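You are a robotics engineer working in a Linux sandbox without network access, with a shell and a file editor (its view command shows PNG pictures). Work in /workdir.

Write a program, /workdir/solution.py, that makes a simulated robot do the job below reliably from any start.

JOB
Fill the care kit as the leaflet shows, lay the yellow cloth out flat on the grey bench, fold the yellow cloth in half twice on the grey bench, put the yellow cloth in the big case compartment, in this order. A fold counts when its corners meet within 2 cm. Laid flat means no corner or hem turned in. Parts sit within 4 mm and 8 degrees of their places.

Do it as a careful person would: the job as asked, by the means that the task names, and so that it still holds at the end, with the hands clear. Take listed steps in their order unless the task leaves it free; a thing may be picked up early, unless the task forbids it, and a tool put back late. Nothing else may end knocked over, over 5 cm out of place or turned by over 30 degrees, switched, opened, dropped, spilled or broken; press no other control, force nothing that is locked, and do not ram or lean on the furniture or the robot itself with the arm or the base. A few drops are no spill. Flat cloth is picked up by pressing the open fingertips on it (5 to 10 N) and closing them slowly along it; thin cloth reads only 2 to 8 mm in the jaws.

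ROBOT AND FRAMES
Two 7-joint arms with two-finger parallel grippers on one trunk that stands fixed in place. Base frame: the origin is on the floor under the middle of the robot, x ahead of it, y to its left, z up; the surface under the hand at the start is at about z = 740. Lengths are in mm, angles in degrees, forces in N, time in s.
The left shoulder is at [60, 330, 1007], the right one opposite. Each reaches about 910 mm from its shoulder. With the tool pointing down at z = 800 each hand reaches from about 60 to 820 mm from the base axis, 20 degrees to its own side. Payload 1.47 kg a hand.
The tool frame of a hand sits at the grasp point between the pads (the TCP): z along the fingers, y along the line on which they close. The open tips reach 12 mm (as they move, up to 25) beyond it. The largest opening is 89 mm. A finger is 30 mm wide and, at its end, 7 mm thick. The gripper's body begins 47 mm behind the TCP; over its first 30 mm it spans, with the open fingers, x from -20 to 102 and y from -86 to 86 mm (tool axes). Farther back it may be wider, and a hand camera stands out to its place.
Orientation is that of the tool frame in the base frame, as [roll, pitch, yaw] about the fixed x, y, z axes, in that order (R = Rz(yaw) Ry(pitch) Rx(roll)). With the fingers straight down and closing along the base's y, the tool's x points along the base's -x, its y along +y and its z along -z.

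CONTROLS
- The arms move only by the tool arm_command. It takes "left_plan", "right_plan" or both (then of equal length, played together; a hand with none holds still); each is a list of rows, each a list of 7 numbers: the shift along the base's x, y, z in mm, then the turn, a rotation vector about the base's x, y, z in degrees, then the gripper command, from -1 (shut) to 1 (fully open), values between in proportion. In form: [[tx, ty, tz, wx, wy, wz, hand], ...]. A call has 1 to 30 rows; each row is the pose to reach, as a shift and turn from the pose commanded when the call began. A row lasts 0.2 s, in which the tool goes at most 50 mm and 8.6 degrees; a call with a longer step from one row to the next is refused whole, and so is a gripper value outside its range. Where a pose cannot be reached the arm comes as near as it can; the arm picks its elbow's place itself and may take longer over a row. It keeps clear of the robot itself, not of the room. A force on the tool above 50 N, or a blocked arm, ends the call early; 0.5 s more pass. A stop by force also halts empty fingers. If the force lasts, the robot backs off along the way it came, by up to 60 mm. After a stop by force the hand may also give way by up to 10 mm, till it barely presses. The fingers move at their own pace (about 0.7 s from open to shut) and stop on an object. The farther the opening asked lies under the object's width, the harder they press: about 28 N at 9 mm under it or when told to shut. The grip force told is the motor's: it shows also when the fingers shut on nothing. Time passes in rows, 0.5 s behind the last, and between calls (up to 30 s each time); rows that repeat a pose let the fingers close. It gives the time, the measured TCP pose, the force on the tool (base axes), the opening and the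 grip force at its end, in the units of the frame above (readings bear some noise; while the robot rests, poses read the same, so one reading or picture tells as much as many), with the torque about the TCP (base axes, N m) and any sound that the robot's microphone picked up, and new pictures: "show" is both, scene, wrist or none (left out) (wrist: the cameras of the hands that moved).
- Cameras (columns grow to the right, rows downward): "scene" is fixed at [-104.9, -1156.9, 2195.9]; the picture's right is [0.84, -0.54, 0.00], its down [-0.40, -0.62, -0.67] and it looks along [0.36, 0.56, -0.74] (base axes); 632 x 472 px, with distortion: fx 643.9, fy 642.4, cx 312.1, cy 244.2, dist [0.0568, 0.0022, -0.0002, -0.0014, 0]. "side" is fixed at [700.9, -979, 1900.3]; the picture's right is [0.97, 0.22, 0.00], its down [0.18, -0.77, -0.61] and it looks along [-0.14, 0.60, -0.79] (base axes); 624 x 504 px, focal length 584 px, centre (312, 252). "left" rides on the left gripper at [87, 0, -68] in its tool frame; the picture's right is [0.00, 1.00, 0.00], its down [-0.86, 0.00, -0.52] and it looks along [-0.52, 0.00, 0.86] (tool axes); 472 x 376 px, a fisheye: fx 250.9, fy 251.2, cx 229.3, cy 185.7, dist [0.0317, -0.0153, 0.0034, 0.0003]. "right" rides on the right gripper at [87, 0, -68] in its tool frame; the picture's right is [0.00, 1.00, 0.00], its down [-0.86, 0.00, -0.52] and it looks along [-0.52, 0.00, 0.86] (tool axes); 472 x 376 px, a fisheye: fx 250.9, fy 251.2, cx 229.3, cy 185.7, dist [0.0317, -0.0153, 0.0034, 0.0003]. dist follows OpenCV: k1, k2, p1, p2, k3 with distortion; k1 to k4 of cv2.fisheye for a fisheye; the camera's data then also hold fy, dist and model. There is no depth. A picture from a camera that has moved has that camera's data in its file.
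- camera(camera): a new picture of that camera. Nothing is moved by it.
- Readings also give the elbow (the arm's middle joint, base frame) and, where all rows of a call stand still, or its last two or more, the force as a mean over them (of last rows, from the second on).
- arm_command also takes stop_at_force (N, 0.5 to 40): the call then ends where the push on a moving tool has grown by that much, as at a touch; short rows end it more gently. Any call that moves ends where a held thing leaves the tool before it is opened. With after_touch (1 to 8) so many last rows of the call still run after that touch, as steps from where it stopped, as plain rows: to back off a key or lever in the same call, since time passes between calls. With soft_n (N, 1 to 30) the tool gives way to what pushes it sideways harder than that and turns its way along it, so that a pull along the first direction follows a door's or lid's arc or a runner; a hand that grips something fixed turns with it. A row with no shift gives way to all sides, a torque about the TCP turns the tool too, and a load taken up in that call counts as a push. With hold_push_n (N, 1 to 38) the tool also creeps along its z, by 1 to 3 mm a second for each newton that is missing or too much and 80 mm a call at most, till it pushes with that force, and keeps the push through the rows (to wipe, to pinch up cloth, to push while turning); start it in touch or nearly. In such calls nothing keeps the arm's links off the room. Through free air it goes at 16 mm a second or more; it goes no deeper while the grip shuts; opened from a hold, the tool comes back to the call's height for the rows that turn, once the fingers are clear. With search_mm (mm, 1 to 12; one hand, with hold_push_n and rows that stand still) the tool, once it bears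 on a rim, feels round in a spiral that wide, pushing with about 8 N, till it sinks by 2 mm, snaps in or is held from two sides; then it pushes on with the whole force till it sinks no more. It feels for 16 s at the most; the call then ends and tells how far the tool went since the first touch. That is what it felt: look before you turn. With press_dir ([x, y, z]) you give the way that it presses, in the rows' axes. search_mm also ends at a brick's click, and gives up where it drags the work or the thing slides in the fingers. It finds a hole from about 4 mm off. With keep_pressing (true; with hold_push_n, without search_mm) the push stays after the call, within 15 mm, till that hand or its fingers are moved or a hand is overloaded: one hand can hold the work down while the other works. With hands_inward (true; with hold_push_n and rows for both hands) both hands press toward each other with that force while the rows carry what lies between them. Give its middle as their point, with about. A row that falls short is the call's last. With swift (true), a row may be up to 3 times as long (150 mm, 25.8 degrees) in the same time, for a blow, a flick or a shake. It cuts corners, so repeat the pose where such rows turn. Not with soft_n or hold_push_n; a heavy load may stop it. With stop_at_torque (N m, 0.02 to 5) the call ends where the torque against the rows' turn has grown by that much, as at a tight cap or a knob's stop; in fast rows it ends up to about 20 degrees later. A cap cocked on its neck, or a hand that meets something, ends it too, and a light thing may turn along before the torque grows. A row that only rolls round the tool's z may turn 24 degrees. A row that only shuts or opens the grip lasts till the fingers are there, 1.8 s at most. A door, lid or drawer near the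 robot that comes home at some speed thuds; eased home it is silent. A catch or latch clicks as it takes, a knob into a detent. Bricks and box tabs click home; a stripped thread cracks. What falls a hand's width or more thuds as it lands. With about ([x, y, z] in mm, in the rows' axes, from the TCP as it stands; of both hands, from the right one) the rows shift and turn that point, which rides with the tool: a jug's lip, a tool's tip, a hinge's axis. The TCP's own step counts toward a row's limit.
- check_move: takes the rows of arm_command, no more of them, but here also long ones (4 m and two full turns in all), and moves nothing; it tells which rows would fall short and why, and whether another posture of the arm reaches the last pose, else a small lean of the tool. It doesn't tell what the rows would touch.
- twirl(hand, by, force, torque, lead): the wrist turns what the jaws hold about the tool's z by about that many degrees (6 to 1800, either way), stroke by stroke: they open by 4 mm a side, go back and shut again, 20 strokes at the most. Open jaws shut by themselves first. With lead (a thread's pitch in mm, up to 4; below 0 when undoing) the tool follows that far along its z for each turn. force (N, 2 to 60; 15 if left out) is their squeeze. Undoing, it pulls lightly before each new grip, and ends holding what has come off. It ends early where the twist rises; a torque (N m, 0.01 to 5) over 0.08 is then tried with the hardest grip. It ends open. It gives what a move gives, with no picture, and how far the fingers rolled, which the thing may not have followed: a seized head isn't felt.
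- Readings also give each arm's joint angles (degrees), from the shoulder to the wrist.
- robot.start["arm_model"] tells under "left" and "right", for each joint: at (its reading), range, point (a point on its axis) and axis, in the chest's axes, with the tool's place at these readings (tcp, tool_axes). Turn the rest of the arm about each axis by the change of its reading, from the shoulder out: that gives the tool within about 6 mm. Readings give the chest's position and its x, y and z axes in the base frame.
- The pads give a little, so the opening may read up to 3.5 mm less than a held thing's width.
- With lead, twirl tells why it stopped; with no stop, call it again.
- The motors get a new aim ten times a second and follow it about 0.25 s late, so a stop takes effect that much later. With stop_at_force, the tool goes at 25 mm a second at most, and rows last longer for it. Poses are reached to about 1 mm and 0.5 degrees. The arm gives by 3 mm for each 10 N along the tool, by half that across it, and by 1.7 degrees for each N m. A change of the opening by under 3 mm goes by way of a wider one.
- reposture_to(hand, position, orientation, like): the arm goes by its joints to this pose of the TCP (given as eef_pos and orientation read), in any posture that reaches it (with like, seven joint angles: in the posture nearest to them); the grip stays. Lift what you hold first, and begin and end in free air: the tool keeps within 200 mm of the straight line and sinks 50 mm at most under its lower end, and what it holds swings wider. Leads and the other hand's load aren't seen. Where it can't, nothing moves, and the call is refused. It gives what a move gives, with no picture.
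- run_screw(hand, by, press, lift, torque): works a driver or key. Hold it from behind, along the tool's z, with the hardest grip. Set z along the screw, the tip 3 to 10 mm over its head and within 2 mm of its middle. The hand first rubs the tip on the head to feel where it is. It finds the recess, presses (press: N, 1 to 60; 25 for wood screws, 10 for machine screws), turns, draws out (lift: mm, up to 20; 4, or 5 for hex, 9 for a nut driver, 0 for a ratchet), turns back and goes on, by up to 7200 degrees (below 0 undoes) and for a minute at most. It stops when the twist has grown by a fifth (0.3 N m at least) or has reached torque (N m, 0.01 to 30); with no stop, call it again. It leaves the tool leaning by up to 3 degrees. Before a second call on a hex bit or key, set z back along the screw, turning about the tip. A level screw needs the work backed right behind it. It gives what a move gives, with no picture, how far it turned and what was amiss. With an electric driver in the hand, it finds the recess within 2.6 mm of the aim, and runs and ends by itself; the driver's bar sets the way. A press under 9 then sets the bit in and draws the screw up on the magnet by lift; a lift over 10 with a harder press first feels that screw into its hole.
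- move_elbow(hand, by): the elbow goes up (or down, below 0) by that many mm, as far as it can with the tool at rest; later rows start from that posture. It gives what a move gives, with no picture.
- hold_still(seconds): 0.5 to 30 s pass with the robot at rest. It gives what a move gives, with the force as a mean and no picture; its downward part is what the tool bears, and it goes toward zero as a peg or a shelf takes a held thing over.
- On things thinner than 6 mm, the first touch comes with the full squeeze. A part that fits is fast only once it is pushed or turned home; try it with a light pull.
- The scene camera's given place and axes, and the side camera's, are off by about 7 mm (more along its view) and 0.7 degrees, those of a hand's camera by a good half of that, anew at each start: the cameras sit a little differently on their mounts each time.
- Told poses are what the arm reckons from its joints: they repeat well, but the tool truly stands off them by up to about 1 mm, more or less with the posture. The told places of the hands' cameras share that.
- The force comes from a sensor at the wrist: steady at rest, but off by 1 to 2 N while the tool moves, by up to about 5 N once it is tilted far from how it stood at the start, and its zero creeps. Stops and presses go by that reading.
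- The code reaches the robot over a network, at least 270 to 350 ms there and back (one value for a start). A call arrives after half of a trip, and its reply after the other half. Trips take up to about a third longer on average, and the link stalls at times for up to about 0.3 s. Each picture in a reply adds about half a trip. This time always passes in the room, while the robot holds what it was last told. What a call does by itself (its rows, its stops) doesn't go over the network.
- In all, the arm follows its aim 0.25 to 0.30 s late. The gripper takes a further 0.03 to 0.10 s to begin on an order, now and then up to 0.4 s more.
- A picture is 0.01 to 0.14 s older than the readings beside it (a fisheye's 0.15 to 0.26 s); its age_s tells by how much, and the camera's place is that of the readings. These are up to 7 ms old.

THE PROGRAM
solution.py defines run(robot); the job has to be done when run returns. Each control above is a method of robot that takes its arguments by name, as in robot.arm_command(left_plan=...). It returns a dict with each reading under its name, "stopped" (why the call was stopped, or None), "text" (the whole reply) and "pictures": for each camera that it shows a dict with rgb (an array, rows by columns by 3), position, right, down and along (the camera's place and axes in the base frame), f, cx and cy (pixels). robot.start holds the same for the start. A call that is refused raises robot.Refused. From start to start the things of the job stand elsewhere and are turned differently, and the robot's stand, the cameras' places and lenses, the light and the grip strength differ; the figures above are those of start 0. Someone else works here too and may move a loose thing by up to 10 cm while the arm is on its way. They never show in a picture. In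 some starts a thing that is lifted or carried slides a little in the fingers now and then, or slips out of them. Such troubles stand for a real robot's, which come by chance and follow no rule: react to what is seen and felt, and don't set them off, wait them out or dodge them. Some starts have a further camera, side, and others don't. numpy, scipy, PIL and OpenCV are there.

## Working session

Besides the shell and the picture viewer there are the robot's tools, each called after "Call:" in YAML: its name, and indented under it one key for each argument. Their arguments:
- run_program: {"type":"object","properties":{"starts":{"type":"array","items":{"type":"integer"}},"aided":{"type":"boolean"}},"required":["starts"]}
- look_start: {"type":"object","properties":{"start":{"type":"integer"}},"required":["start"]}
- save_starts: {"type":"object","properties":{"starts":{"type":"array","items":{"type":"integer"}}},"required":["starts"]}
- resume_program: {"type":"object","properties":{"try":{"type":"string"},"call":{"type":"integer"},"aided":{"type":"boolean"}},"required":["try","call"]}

Start 0 reads:
clock: 0.0
left_eef_pos: [390.2, 37.1, 1080.1]
left_orientation: [-179.8, 0.1, -179.8]
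left_force: [0.0, 0.0, 0.0]
left_wrist_torque: [0.0, 0.0, 0.0]
left_width: 88.8
left_grip_force: 0.1
left_joint angles: [33.2, -7.5, 7.7, 106.6, 1.1, 80.7, -139.2]
left_elbow: [67.0, 316.9, 1304.2]
right_eef_pos: [396.7, -237.9, 1046.6]
right_orientation: [180.0, 0.0, -180.0]
right_force: [0.0, 0.0, 0.0]
right_wrist_torque: [0.0, 0.0, 0.0]
right_width: 88.8
right_grip_force: 0.1
right_joint angles: [75.7, -39.8, -44.3, 126.8, -26.7, 84.6, -138.5]
right_elbow: [56.1, -493.0, 1256.1]
chest position: [0.1, 0.0, 1006.9]
chest axes: [[1.0, 0.0004, 0.0], [-0.0004, 1.0, 0.0], [0.0, 0.0, 1.0]]
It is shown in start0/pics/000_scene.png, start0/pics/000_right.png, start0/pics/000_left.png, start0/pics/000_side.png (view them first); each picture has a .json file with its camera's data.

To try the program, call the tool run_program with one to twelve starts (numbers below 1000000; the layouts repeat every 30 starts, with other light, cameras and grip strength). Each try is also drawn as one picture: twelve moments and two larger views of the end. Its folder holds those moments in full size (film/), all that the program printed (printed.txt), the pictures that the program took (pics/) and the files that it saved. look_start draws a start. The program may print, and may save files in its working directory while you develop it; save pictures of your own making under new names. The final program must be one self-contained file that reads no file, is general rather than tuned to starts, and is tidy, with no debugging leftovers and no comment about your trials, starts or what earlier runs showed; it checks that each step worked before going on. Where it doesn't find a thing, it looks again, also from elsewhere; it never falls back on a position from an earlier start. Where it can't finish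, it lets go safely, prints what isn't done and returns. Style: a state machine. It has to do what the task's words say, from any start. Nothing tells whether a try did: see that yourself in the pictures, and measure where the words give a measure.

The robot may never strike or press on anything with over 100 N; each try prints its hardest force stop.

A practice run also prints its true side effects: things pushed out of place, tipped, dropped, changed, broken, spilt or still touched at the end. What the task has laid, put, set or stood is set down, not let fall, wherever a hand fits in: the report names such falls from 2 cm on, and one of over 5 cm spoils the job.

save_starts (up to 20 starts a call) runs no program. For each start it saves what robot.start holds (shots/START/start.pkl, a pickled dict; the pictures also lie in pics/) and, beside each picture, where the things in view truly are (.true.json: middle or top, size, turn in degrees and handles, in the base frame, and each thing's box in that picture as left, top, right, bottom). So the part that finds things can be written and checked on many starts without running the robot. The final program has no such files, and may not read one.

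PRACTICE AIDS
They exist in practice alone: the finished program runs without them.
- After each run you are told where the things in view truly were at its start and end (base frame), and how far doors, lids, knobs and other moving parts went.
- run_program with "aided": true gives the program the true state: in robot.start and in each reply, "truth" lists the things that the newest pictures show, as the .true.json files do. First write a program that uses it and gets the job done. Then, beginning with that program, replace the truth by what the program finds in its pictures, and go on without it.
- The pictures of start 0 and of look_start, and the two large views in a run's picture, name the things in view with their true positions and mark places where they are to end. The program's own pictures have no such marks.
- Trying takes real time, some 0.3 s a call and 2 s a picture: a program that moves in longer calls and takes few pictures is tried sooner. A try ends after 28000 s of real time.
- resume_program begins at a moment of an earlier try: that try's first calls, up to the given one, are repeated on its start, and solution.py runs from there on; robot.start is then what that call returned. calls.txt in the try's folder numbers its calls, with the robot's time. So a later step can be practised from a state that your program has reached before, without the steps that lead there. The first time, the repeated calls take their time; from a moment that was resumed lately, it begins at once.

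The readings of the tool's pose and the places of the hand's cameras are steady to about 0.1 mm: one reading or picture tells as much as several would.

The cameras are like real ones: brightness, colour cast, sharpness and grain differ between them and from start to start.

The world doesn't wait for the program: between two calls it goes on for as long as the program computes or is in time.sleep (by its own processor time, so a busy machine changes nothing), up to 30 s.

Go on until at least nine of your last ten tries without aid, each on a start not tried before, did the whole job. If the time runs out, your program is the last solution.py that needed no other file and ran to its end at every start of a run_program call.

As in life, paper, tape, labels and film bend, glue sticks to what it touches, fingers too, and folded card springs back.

```bash
cd /workdir; ls -laR . | head -50; for f in start0/pics/*.json; do echo $f; cat $f; echo; done; nproc; free -g; python3 -c "import cv2, scipy, numpy; print(cv2.__version__, scipy.__version__, numpy.__version__)"
```

```text
.:
total 16
drwxr-xr-x  4 agent agent 4096 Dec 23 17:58 .
drwxr-xr-x 22 root  root  4096 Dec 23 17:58 ..
drwxr-xr-x  2 agent agent 4096 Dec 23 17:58 pics
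drwxr-xr-x  3 agent agent 4096 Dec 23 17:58 start0

./pics:
total 8
drwxr-xr-x 2 agent agent 4096 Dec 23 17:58 .
drwxr-xr-x 4 agent agent 4096 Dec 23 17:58 ..

./start0:
total 12
drwxr-xr-x 3 agent agent 4096 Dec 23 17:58 .
drwxr-xr-x 4 agent agent 4096 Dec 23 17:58 ..
drwxr-xr-x 2 agent agent 4096 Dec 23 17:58 pics

./start0/pics:
total 1292
drwxr-xr-x 2 agent agent   4096 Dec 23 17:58 .
drwxr-xr-x 3 agent agent   4096 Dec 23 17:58 ..
-rw-r--r-- 1 agent agent    269 Jan  1  1970 000_left.json
-rw-r--r-- 1 agent agent 197951 Jan  1  1970 000_left.png
-rw-r--r-- 1 agent agent    268 Jan  1  1970 000_right.json
-rw-r--r-- 1 agent agent 238295 Jan  1  1970 000_right.png
-rw-r--r-- 1 agent agent    277 Jan  1  1970 000_scene.json
-rw-r--r-- 1 agent agent 436983 Jan  1  1970 000_scene.png
-rw-r--r-- 1 agent agent    195 Jan  1  1970 000_side.json
-rw-r--r-- 1 agent agent 417683 Jan  1  1970 000_side.png
start0/pics/000_left.json
{"position": [303.3, 37.1, 1147.5], "right": [-0.0035, 1.0, -0.0038], "down": [0.8549, 0.005, 0.5187], "along": [0.5187, -0.0014, -0.8549], "f": 250.9, "cx": 229.3, "cy": 185.7, "fy": 251.2, "dist": [0.0317, -0.0153, 0.0034, 0.0003], "model": "fisheye", "age_s": 0.218}
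start0/pics/000_right.json
{"position": [309.7, -238.3, 1114.2], "right": [-0.0017, 1.0, -0.0011], "down": [0.8559, 0.0021, 0.5173], "along": [0.5173, -0.0, -0.8559], "f": 250.9, "cx": 229.3, "cy": 185.7, "fy": 251.2, "dist": [0.0317, -0.0153, 0.0034, 0.0003], "model": "fisheye", "age_s": 0.23}
start0/pics/000_scene.json
{"position": [-104.9, -1156.9, 2195.9], "right": [0.8413, -0.5405, 0.0], "down": [-0.4015, -0.625, -0.6695], "along": [0.3618, 0.5633, -0.7428], "f": 643.9, "cx": 312.1, "cy": 244.2, "fy": 642.4, "dist": [0.0568, 0.0022, -0.0002, -0.0014, 0], "model": "radial", "age_s": 0.115}
start0/pics/000_side.json
{"position": [700.9, -979.0, 1900.3], "right": [0.9745, 0.2245, 0.0], "down": [0.1771, -0.7685, -0.6148], "along": [-0.138, 0.5991, -0.7887], "f": 583.6, "cx": 312.0, "cy": 252.0, "age_s": 0.111}
2
               total        used        free      shared  buff/cache   available
Mem:               3           0           3           0           0           3
Swap:              0           0           0
4.12.0 1.16.1 2.3.5
```

View /workdir/start0/pics/000_scene.png

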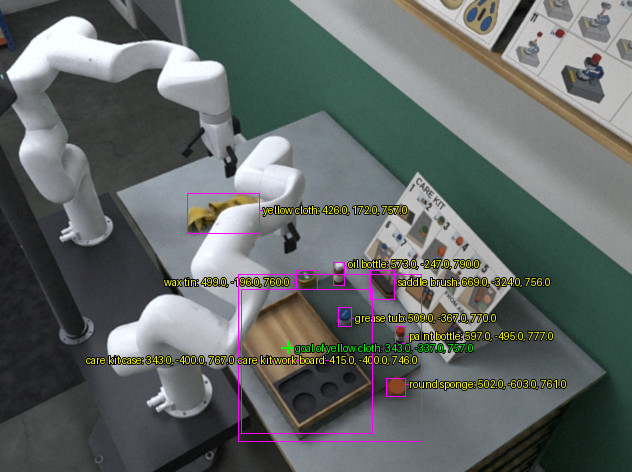

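View /workdir/start0/pics/000_right.png

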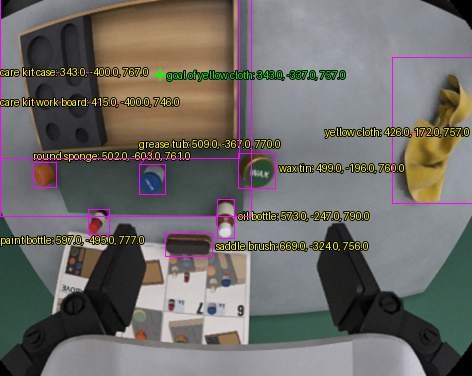

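View /workdir/start0/pics/000_left.png

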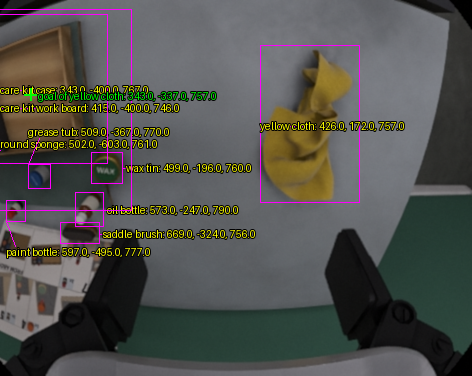

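View /workdir/start0/pics/000_side.png

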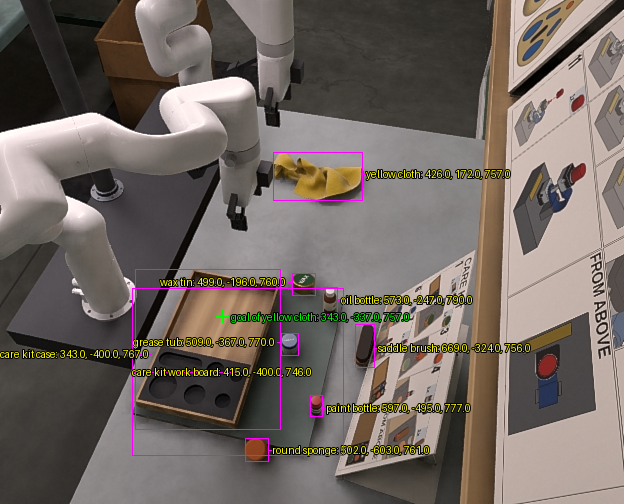

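Call:
save_starts:
  starts: [0,1,2,3,4,5,6,7,8,9,10,11,12,13,14,15,16,17,18,19]

```text
shots/0: start.pkl, pics/000_scene.true.json, pics/000_right.true.json, pics/000_left.true.json, pics/000_side.true.json
shots/1: start.pkl, pics/000_scene.true.json, pics/000_right.true.json, pics/000_left.true.json, pics/000_side.true.json
shots/2: start.pkl, pics/000_scene.true.json, pics/000_right.true.json, pics/000_left.true.json, pics/000_side.true.json
shots/3: start.pkl, pics/000_scene.true.json, pics/000_right.true.json, pics/000_left.true.json, pics/000_side.true.json
shots/4: start.pkl, pics/000_scene.true.json, pics/000_right.true.json, pics/000_left.true.json, pics/000_side.true.json
shots/5: start.pkl, pics/000_scene.true.json, pics/000_right.true.json, pics/000_left.true.json, pics/000_side.true.json
shots/6: start.pkl, pics/000_scene.true.json, pics/000_right.true.json, pics/000_left.true.json, pics/000_side.true.json
shots/7: start.pkl, pics/000_scene.true.json, pics/000_right.true.json, pics/000_left.true.json, pics/000_side.true.json
shots/8: start.pkl, pics/000_scene.true.json, pics/000_right.true.json, pics/000_left.true.json, pics/000_side.true.json
shots/9: start.pkl, pics/000_scene.true.json, pics/000_right.true.json, pics/000_left.true.json, pics/000_side.true.json
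shots/10: start.pkl, pics/000_scene.true.json, pics/000_right.true.json, pics/000_left.true.json, pics/000_side.true.json
shots/11: start.pkl, pics/000_scene.true.json, pics/000_right.true.json, pics/000_left.true.json, pics/000_side.true.json
shots/12: start.pkl, pics/000_scene.true.json, pics/000_right.true.json, pics/000_left.true.json, pics/000_side.true.json
shots/13: start.pkl, pics/000_scene.true.json, pics/000_right.true.json, pics/000_left.true.json, pics/000_side.true.json
shots/14: start.pkl, pics/000_scene.true.json, pics/000_right.true.json, pics/000_left.true.json, pics/000_side.true.json
shots/15: start.pkl, pics/000_scene.true.json, pics/000_right.true.json, pics/000_left.true.json, pics/000_side.true.json
shots/16: start.pkl, pics/000_scene.true.json, pics/000_right.true.json, pics/000_left.true.json, pics/000_side.true.json
shots/17: start.pkl, pics/000_scene.true.json, pics/000_right.true.json, pics/000_left.true.json, pics/000_side.true.json
shots/18: start.pkl, pics/000_scene.true.json, pics/000_right.true.json, pics/000_left.true.json, pics/000_side.true.json
shots/19: start.pkl, pics/000_scene.true.json, pics/000_right.true.json, pics/000_left.true.json, pics/000_side.true.json
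```

Call:
save_starts:
  starts: [20,21,22,23,24,25,26,27,28,29]

```text
shots/20: start.pkl, pics/000_scene.true.json, pics/000_right.true.json, pics/000_left.true.json, pics/000_side.true.json
shots/21: start.pkl, pics/000_scene.true.json, pics/000_right.true.json, pics/000_left.true.json, pics/000_side.true.json
shots/22: start.pkl, pics/000_scene.true.json, pics/000_right.true.json, pics/000_left.true.json, pics/000_side.true.json
shots/23: start.pkl, pics/000_scene.true.json, pics/000_right.true.json, pics/000_left.true.json, pics/000_side.true.json
shots/24: start.pkl, pics/000_scene.true.json, pics/000_right.true.json, pics/000_left.true.json, pics/000_side.true.json
shots/25: start.pkl, pics/000_scene.true.json, pics/000_right.true.json, pics/000_left.true.json, pics/000_side.true.json
shots/26: start.pkl, pics/000_scene.true.json, pics/000_right.true.json, pics/000_left.true.json, pics/000_side.true.json
shots/27: start.pkl, pics/000_scene.true.json, pics/000_right.true.json, pics/000_left.true.json, pics/000_side.true.json
shots/28: start.pkl, pics/000_scene.true.json, pics/000_right.true.json, pics/000_left.true.json, pics/000_side.true.json
shots/29: start.pkl, pics/000_scene.true.json, pics/000_right.true.json, pics/000_left.true.json, pics/000_side.true.json
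```

```bash
cd /workdir; ls shots/0 shots/0/pics; cat shots/0/pics/000_scene.true.json; echo; cat shots/0/pics/000_right.true.json; python3 -c "
import pickle
s=pickle.load(open('shots/0/start.pkl','rb'))
for k,v in s.items():
    if k=='pictures':
        for c,p in v.items(): print(c,{a:(b.shape if a=='rgb' else b) for a,b in p.items()})
    else: print(k,':',v)
"
```

```text
shots/0:
pics
start.pkl

shots/0/pics:
000_left.json
000_left.png
000_left.true.json
000_right.json
000_right.png
000_right.true.json
000_scene.json
000_scene.png
000_scene.true.json
000_side.json
000_side.png
000_side.true.json
{"time_s": 0.0, "things": [{"name": "wax tin", "centre": [499.0, -196.0, 760.0], "size": [55.0, 55.0, 26.0], "yaw": 71.0, "tilt": 17, "foot_top_z": [737.0, 782.0], "box": [296, 270, 317, 289]}, {"name": "round sponge", "centre": [502.0, -603.0, 761.0], "size": [42.0, 42.0, 30.0], "yaw": -96.0, "tilt": 21, "foot_top_z": [738.0, 783.0], "box": [386, 378, 405, 396]}, {"name": "oil bottle", "centre": [573.0, -247.0, 790.0], "size": [30.0, 30.0, 76.0], "yaw": 93.0, "tilt": 0, "foot_top_z": [752.0, 828.0], "box": [333, 262, 344, 285]}, {"name": "grease tub", "centre": [509.0, -367.0, 770.0], "size": [36.0, 36.0, 36.0], "yaw": 22.0, "tilt": 0, "foot_top_z": [752.0, 788.0], "box": [338, 307, 351, 326]}, {"name": "paint bottle", "centre": [597.0, -495.0, 777.0], "size": [24.0, 24.0, 50.0], "yaw": 13.0, "tilt": 0, "foot_top_z": [752.0, 802.0], "box": [395, 326, 405, 343]}, {"name": "saddle brush", "centre": [669.0, -324.0, 756.0], "size": [94.0, 30.0, 33.0], "yaw": -92.0, "tilt": 180, "foot_top_z": [740.0, 773.0], "box": [370, 270, 394, 299]}, {"name": "yellow cloth", "centre": [426.0, 172.0, 757.0], "corners": [[325.0, 210.0, 741.0], [300.0, 163.0, 742.0], [557.0, 140.0, 762.0],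 [565.0, 238.0, 749.0]], "top_z": 791.0, "own_corners": [[300.0, 163.0, 742.0], [402.0, 167.0, 741.0], [568.0, 227.0, 741.0], [397.0, 110.0, 741.0]], "lies_open": 0.26, "box": [187, 193, 259, 233]}, {"name": "grey bench", "top": [585.0, -200.0, 740.0], "size": [1290.0, 790.0], "yaw": -90.0}, {"name": "big case compartment", "top": [343.0, -337.0, 757.0], "size": [204.0, 200.0], "yaw": -90.0}, {"name": "care kit work board", "centre": [415.0, -400.0, 746.0], "size": [370.0, 370.0, 12.0], "yaw": -90.0, "tilt": 0, "foot_top_z": [740.0, 752.0], "box": [238, 274, 421, 441]}, {"name": "care kit case", "centre": [343.0, -400.0, 767.0], "size": [342.0, 212.0, 30.0], "yaw": -90.0, "tilt": 0, "foot_top_z": [752.0, 782.0], "box": [241, 289, 372, 433]}]}
{"time_s": 0.0, "things": [{"name": "wax tin", "centre": [499.0, -196.0, 760.0], "size": [55.0, 55.0, 26.0], "yaw": 71.0, "tilt": 17, "foot_top_z": [737.0, 782.0], "box": [238, 153, 275, 188]}, {"name": "round sponge", "centre": [502.0, -603.0, 761.0], "size": [42.0, 42.0, 30.0], "yaw": -96.0, "tilt": 21, "foot_top_z": [738.0, 783.0], "box": [33, 162, 56, 187]}, {"name": "oil bottle", "centre": [573.0, -247.0, 790.0], "size": [30.0, 30.0, 76.0], "yaw": 93.0, "tilt": 0, "foot_top_z": [752.0, 828.0], "box": [217, 199, 234, 238]}, {"name": "grease tub", "centre": [509.0, -367.0, 770.0], "size": [36.0, 36.0, 36.0], "yaw": 22.0, "tilt": 0, "foot_top_z": [752.0, 788.0], "box": [139, 164, 165, 194]}, {"name": "paint bottle", "centre": [597.0, -495.0, 777.0], "size": [24.0, 24.0, 50.0], "yaw": 13.0, "tilt": 0, "foot_top_z": [752.0, 802.0], "box": [88, 209, 109, 234]}, {"name": "saddle brush", "centre": [669.0, -324.0, 756.0], "size": [94.0, 30.0, 33.0], "yaw": -92.0, "tilt": 180, "foot_top_z": [740.0, 773.0], "box": [165, 233, 212, 256]}, {"name":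 "yellow cloth", "centre": [426.0, 172.0, 757.0], "corners": [[325.0, 210.0, 741.0], [300.0, 163.0, 742.0], [557.0, 140.0, 762.0], [565.0, 238.0, 749.0]], "top_z": 791.0, "own_corners": [[300.0, 163.0, 742.0], [402.0, 167.0, 741.0], [568.0, 227.0, 741.0], [397.0, 110.0, 741.0]], "lies_open": 0.26, "box": [392, 57, 482, 203]}, {"name": "grey bench", "top": [585.0, -200.0, 740.0], "size": [1290.0, 790.0], "yaw": -90.0}, {"name": "big case compartment", "top": [343.0, -337.0, 757.0], "size": [204.0, 200.0], "yaw": -90.0}, {"name": "care kit work board", "centre": [415.0, -400.0, 746.0], "size": [370.0, 370.0, 12.0], "yaw": -90.0, "tilt": 0, "foot_top_z": [740.0, 752.0], "box": [0, -8, 251, 216]}, {"name": "care kit case", "centre": [343.0, -400.0, 767.0], "size": [342.0, 212.0, 30.0], "yaw": -90.0, "tilt": 0, "foot_top_z": [752.0, 782.0], "box": [-5, -8, 239, 158]}]}stopped : None
text : clock: 0.0
left_eef_pos: [390.2, 37.1, 1080.1]
left_orientation: [-179.8, 0.1, -179.8]
left_force: [0.0, 0.0, 0.0]
left_wrist_torque: [0.0, 0.0, 0.0]
left_width: 88.8
left_grip_force: 0.1
left_joint angles: [33.2, -7.5, 7.7, 106.6, 1.1, 80.7, -139.2]
left_elbow: [67.0, 316.9, 1304.2]
right_eef_pos: [396.7, -237.9, 1046.6]
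right_orientation: [180.0, 0.0, -180.0]
right_force: [0.0, 0.0, 0.0]
right_wrist_torque: [0.0, 0.0, 0.0]
right_width: 88.8
right_grip_force: 0.1
right_joint angles: [75.7, -39.8, -44.3, 126.8, -26.7, 84.6, -138.5]
right_elbow: [56.1, -493.0, 1256.1]
chest position: [0.1, 0.0, 1006.9]
chest axes: [[1.0, 0.0004, 0.0], [-0.0004, 1.0, 0.0], [0.0, 0.0, 1.0]]
clock : 0.0
left_eef_pos : [390.2, 37.1, 1080.1]
left_orientation : [-179.8, 0.1, -179.8]
left_force : [0.0, 0.0, 0.0]
left_wrist_torque : [0.0, 0.0, 0.0]
left_width : 88.8
left_grip_force : 0.1
left_joint angles : [33.2, -7.5, 7.7, 106.6, 1.1, 80.7, -139.2]
left_elbow : [67.0, 316.9, 1304.2]
right_eef_pos : [396.7, -237.9, 1046.6]
right_orientation : [180.0, 0.0, -180.0]
right_force : [0.0, 0.0, 0.0]
right_wrist_torque : [0.0, 0.0, 0.0]
right_width : 88.8
right_grip_force : 0.1
right_joint angles : [75.7, -39.8, -44.3, 126.8, -26.7, 84.6, -138.5]
right_elbow : [56.1, -493.0, 1256.1]
chest position : [0.1, 0.0, 1006.9]
chest axes : [[1.0, 0.0004, 0.0], [-0.0004, 1.0, 0.0], [0.0, 0.0, 1.0]]
scene {'position': array([ -104.9, -1156.9,  2195.9]), 'right': array([ 0.8413, -0.5405,  0.    ]), 'down': array([-0.4015, -0.625 , -0.6695]), 'along': array([ 0.3618,  0.5633, -0.7428]), 'f': 643.9, 'cx': 312.1, 'cy': 244.2, 'fy': 642.4, 'dist': array([ 0.0568,  0.0022, -0.0002, -0.0014,  0.    ]), 'model': 'radial', 'age_s': 0.115, 'rgb': (472, 632, 3)}
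right {'position': array([ 309.7, -238.3, 1114.2]), 'right': array([-0.0017,  1.    , -0.0011]), 'down': array([0.8559, 0.0021, 0.5173]), 'along': array([ 0.5173, -0.    , -0.8559]), 'f': 250.9, 'cx': 229.3, 'cy': 185.7, 'fy': 251.2, 'dist': array([ 0.0317, -0.0153,  0.0034,  0.0003]), 'model': 'fisheye', 'age_s': 0.23, 'rgb': (376, 472, 3)}
left {'position': array([ 303.3,   37.1, 1147.5]), 'right': array([-0.0035,  1.    , -0.0038]), 'down': array([0.8549, 0.005 , 0.5187]), 'along': array([ 0.5187, -0.0014, -0.8549]), 'f': 250.9, 'cx': 229.3, 'cy': 185.7, 'fy': 251.2, 'dist': array([ 0.0317, -0.0153,  0.0034,  0.0003]), 'model': 'fisheye', 'age_s': 0.218, 'rgb': (376, 472, 3)}
side {'position': array([ 700.9, -979. , 1900.3]), 'right': array([0.9745, 0.2245, 0.    ]), 'down': array([ 0.1771, -0.7685, -0.6148]), 'along': array([-0.138 ,  0.5991, -0.7887]), 'f': 583.6, 'cx': 312.0, 'cy': 252.0, 'age_s': 0.111, 'rgb': (504, 624, 3)}
arm_model : {'left': {'at': [33.19, -7.51, 7.73, 106.57, 1.08, 80.67, -139.19], 'range': [[-175.0, 175.0], [-116.0, 118.0], [-175.0, 175.0], [-3.0, 181.0], [-175.0, 175.0], [-95.0, 178.0], [-175.0, 175.0]], 'point': [[60.0, 330.0, 0.0], [60.0, 330.0, 0.0], [28.0, 351.0, 290.5], [67.3, 316.8, 297.3], [332.1, 87.3, 319.5], [332.1, 87.3, 319.5], [389.9, 37.4, 222.8]], 'axis': [[0.0, 0.0, -1.0], [0.5474, 0.8369, 0.0], [0.1093, -0.0715, -0.9914], [0.654, 0.7563, 0.0176], [-0.7486, 0.6437, 0.1586], [0.6519, 0.7583, -0.001], [-0.0021, 0.0031, 1.0]], 'slides': [False, False, False, False, False, False, False], 'tcp': [390.2, 37.0, 73.0], 'tool_axes': [[-1.0, -0.0023, -0.0021], [-0.0022, 1.0, -0.0031], [0.0021, -0.0031, -1.0]]}, 'right': {'at': [75.67, -39.78, -44.27, 126.78, -26.69, 84.64, -138.51], 'range': [[-175.0, 175.0], [-116.0, 118.0], [-175.0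, 175.0], [-3.0, 181.0], [-175.0, 175.0], [-95.0, 178.0], [-175.0, 175.0]], 'point': [[60.0, -330.0, 0.0], [60.0, -330.0, 0.0], [13.6, -511.6, 225.2], [56.3, -492.7, 249.2], [339.5, -288.5, 286.3], [339.5, -288.5, 286.3], [396.5, -238.1, 189.3]], 'axis': [[0.0, 0.0, 1.0], [-0.9689, 0.2475, 0.0], [-0.1584, -0.6199, 0.7685], [-0.561, 0.697, 0.4466], [0.7456, 0.6598, -0.0932], [-0.6627, 0.7489, -0.0007], [0.0006, -0.0003, -1.0]], 'slides': [False, False, False, False, False, False, False], 'tcp': [396.6, -238.2, 39.5], 'tool_axes': [[-1.0, -0.0003, -0.0006], [-0.0003, 1.0, -0.0003], [0.0006, -0.0003, -1.0]]}}
```

```bash
cd /workdir; mkdir -p dev v; cat > dev/mont.py <<'E'
import sys, cv2, numpy as np
def mont(imgs, cols, out, scale=1.0, labels=None):
    ims=[]
    for i,im in enumerate(imgs):
        if isinstance(im,str): im=cv2.imread(im)
        im=cv2.resize(im,None,fx=scale,fy=scale,interpolation=cv2.INTER_AREA if scale<1 else cv2.INTER_CUBIC)
        if labels: cv2.putText(im,str(labels[i]),(4,16),0,0.55,(0,255,255),2)
        ims.append(im)
    h=max(i.shape[0] for i in ims); w=max(i.shape[1] for i in ims)
    rows=(len(ims)+cols-1)//cols
    M=np.zeros((rows*h,cols*w,3),np.uint8)
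    for k,im in enumerate(ims):
        M[k//cols*h:k//cols*h+im.shape[0],k%cols*w:k%cols*w+im.shape[1]]=im
    cv2.imwrite(out,M)
if __name__=='__main__':
    mont(sys.argv[4:],int(sys.argv[2]),sys.argv[1],float(sys.argv[3]),[s.split('/')[-1][:-4] for s in sys.argv[4:]])
E
python3 -c "
import sys; sys.path.insert(0,'dev')
from mont import mont
mont([f'shots/{i}/pics/000_scene.png' for i in range(12)],3,'v/a.png',1.0,list(range(12)))
mont([f'shots/{i}/pics/000_right.png' for i in range(12)],4,'v/b.png',1.0,list(range(12)))
"
python3 - <<'E'
import json,glob,os
for i in range(30):
    T={}
    for f in glob.glob(f'/workdir/shots/{i}/pics/*.true.json'):
        for t in json.load(open(f))['things']: T[t['name']]=t
    print(i, os.path.exists(f'/workdir/shots/{i}/pics/000_side.png'))
    for n,t in sorted(T.items()):
        if i<3 or 'cloth' in n or 'case' in n : print('   ',n,{k:v for k,v in t.items() if k not in('name','box','corners')}) if i<3 else None
E
```

```text
0 True
    big case compartment {'top': [343.0, -337.0, 757.0], 'size': [204.0, 200.0], 'yaw': -90.0}
    care kit case {'centre': [343.0, -400.0, 767.0], 'size': [342.0, 212.0, 30.0], 'yaw': -90.0, 'tilt': 0, 'foot_top_z': [752.0, 782.0]}
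    care kit work board {'centre': [415.0, -400.0, 746.0], 'size': [370.0, 370.0, 12.0], 'yaw': -90.0, 'tilt': 0, 'foot_top_z': [740.0, 752.0]}
    grease tub {'centre': [509.0, -367.0, 770.0], 'size': [36.0, 36.0, 36.0], 'yaw': 22.0, 'tilt': 0, 'foot_top_z': [752.0, 788.0]}
    grey bench {'top': [585.0, -200.0, 740.0], 'size': [1290.0, 790.0], 'yaw': -90.0}
    oil bottle {'centre': [573.0, -247.0, 790.0], 'size': [30.0, 30.0, 76.0], 'yaw': 93.0, 'tilt': 0, 'foot_top_z': [752.0, 828.0]}
    paint bottle {'centre': [597.0, -495.0, 777.0], 'size': [24.0, 24.0, 50.0], 'yaw': 13.0, 'tilt': 0, 'foot_top_z': [752.0, 802.0]}
    round sponge {'centre': [502.0, -603.0, 761.0], 'size': [42.0, 42.0, 30.0], 'yaw': -96.0, 'tilt': 21, 'foot_top_z': [738.0, 783.0]}
    saddle brush {'centre': [669.0, -324.0, 756.0], 'size': [94.0, 30.0, 33.0], 'yaw': -92.0, 'tilt': 180, 'foot_top_z': [740.0, 773.0]}
    wax tin {'centre': [499.0, -196.0, 760.0], 'size': [55.0, 55.0, 26.0], 'yaw': 71.0, 'tilt': 17, 'foot_top_z': [737.0, 782.0]}
    yellow cloth {'centre': [426.0, 172.0, 757.0], 'top_z': 791.0, 'own_corners': [[300.0, 163.0, 742.0], [402.0, 167.0, 741.0], [568.0, 227.0, 741.0], [397.0, 110.0, 741.0]], 'lies_open': 0.26}
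1 True
    big case compartment {'top': [443.0, -237.0, 757.0], 'size': [204.0, 200.0], 'yaw': -90.0}
    care kit case {'centre': [443.0, -300.0, 767.0], 'size': [342.0, 212.0, 30.0], 'yaw': -90.0, 'tilt': 0, 'foot_top_z': [752.0, 782.0]}
    grease tub {'centre': [589.0, -260.0, 770.0], 'size': [36.0, 36.0, 36.0], 'yaw': -153.0, 'tilt': 0, 'foot_top_z': [752.0, 788.0]}
    grey bench {'top': [685.0, -100.0, 740.0], 'size': [1290.0, 790.0], 'yaw': -90.0}
    oil bottle {'centre': [732.0, -401.0, 773.0], 'size': [30.0, 30.0, 76.0], 'yaw': 121.0, 'tilt': 56, 'foot_top_z': [734.0, 812.0]}
    paint bottle {'centre': [686.0, -326.0, 777.0], 'size': [24.0, 24.0, 50.0], 'yaw': -105.0, 'tilt': 0, 'foot_top_z': [752.0, 802.0]}
    round sponge {'centre': [628.0, -496.0, 763.0], 'size': [42.0, 42.0, 30.0], 'yaw': -73.0, 'tilt': 33, 'foot_top_z': [736.0, 789.0]}
    saddle brush {'centre': [673.0, -247.0, 768.0], 'size': [94.0, 30.0, 33.0], 'yaw': 124.0, 'tilt': 0, 'foot_top_z': [752.0, 785.0]}
    wax tin {'centre': [666.0, -120.0, 765.0], 'size': [55.0, 55.0, 26.0], 'yaw': 135.0, 'tilt': 0, 'foot_top_z': [752.0, 778.0]}
    yellow cloth {'centre': [558.0, 264.0, 755.0], 'top_z': 795.0, 'own_corners': [[452.0, 201.0, 741.0], [540.0, 260.0, 741.0], [669.0, 381.0, 741.0], [609.0, 181.0, 741.0]], 'lies_open': 0.27}
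2 True
    big case compartment {'top': [493.0, -287.0, 757.0], 'size': [204.0, 200.0], 'yaw': -90.0}
    care kit case {'centre': [493.0, -350.0, 767.0], 'size': [342.0, 212.0, 30.0], 'yaw': -90.0, 'tilt': 0, 'foot_top_z': [752.0, 782.0]}
    care kit leaflet {'centre': [911.0, -353.0, 873.0], 'size': [420.0, 193.0, 265.0], 'yaw': -89.0, 'tilt': 0, 'foot_top_z': [740.0, 1005.0]}
    care kit work board {'centre': [565.0, -350.0, 746.0], 'size': [370.0, 370.0, 12.0], 'yaw': -90.0, 'tilt': 0, 'foot_top_z': [740.0, 752.0]}
    grease tub {'centre': [712.0, -294.0, 770.0], 'size': [36.0, 36.0, 36.0], 'yaw': 9.0, 'tilt': 0, 'foot_top_z': [752.0, 788.0]}
    grey bench {'top': [735.0, -150.0, 740.0], 'size': [1290.0, 790.0], 'yaw': -90.0}
    oil bottle {'centre': [670.0, -553.0, 778.0], 'size': [30.0, 30.0, 76.0], 'yaw': -104.0, 'tilt': 0, 'foot_top_z': [740.0, 816.0]}
    paint bottle {'centre': [743.0, -492.0, 777.0], 'size': [24.0, 24.0, 50.0], 'yaw': -168.0, 'tilt': 0, 'foot_top_z': [752.0, 802.0]}
    round sponge {'centre': [652.0, -281.0, 767.0], 'size': [42.0, 42.0, 30.0], 'yaw': -105.0, 'tilt': 0, 'foot_top_z': [752.0, 782.0]}
    saddle brush {'centre': [729.0, -410.0, 768.0], 'size': [94.0, 30.0, 33.0], 'yaw': 60.0, 'tilt': 0, 'foot_top_z': [752.0, 785.0]}
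    wax tin {'centre': [739.0, -155.0, 762.0], 'size': [55.0, 55.0, 26.0], 'yaw': -131.0, 'tilt': 23, 'foot_top_z': [735.0, 789.0]}
    yellow cloth {'centre': [667.0, 245.0, 756.0], 'top_z': 802.0, 'own_corners': [[567.0, 182.0, 741.0], [652.0, 223.0, 740.0], [778.0, 366.0, 741.0], [702.0, 161.0, 741.0]], 'lies_open': 0.28}
3 True
4 True
5 True
6 True
7 True
8 True
9 True
10 True
11 True
12 True
13 True
14 True
15 True
16 True
17 True
18 True
19 True
20 True
21 True
22 True
23 True
24 True
25 True
26 True
27 True
28 True
29 True
```

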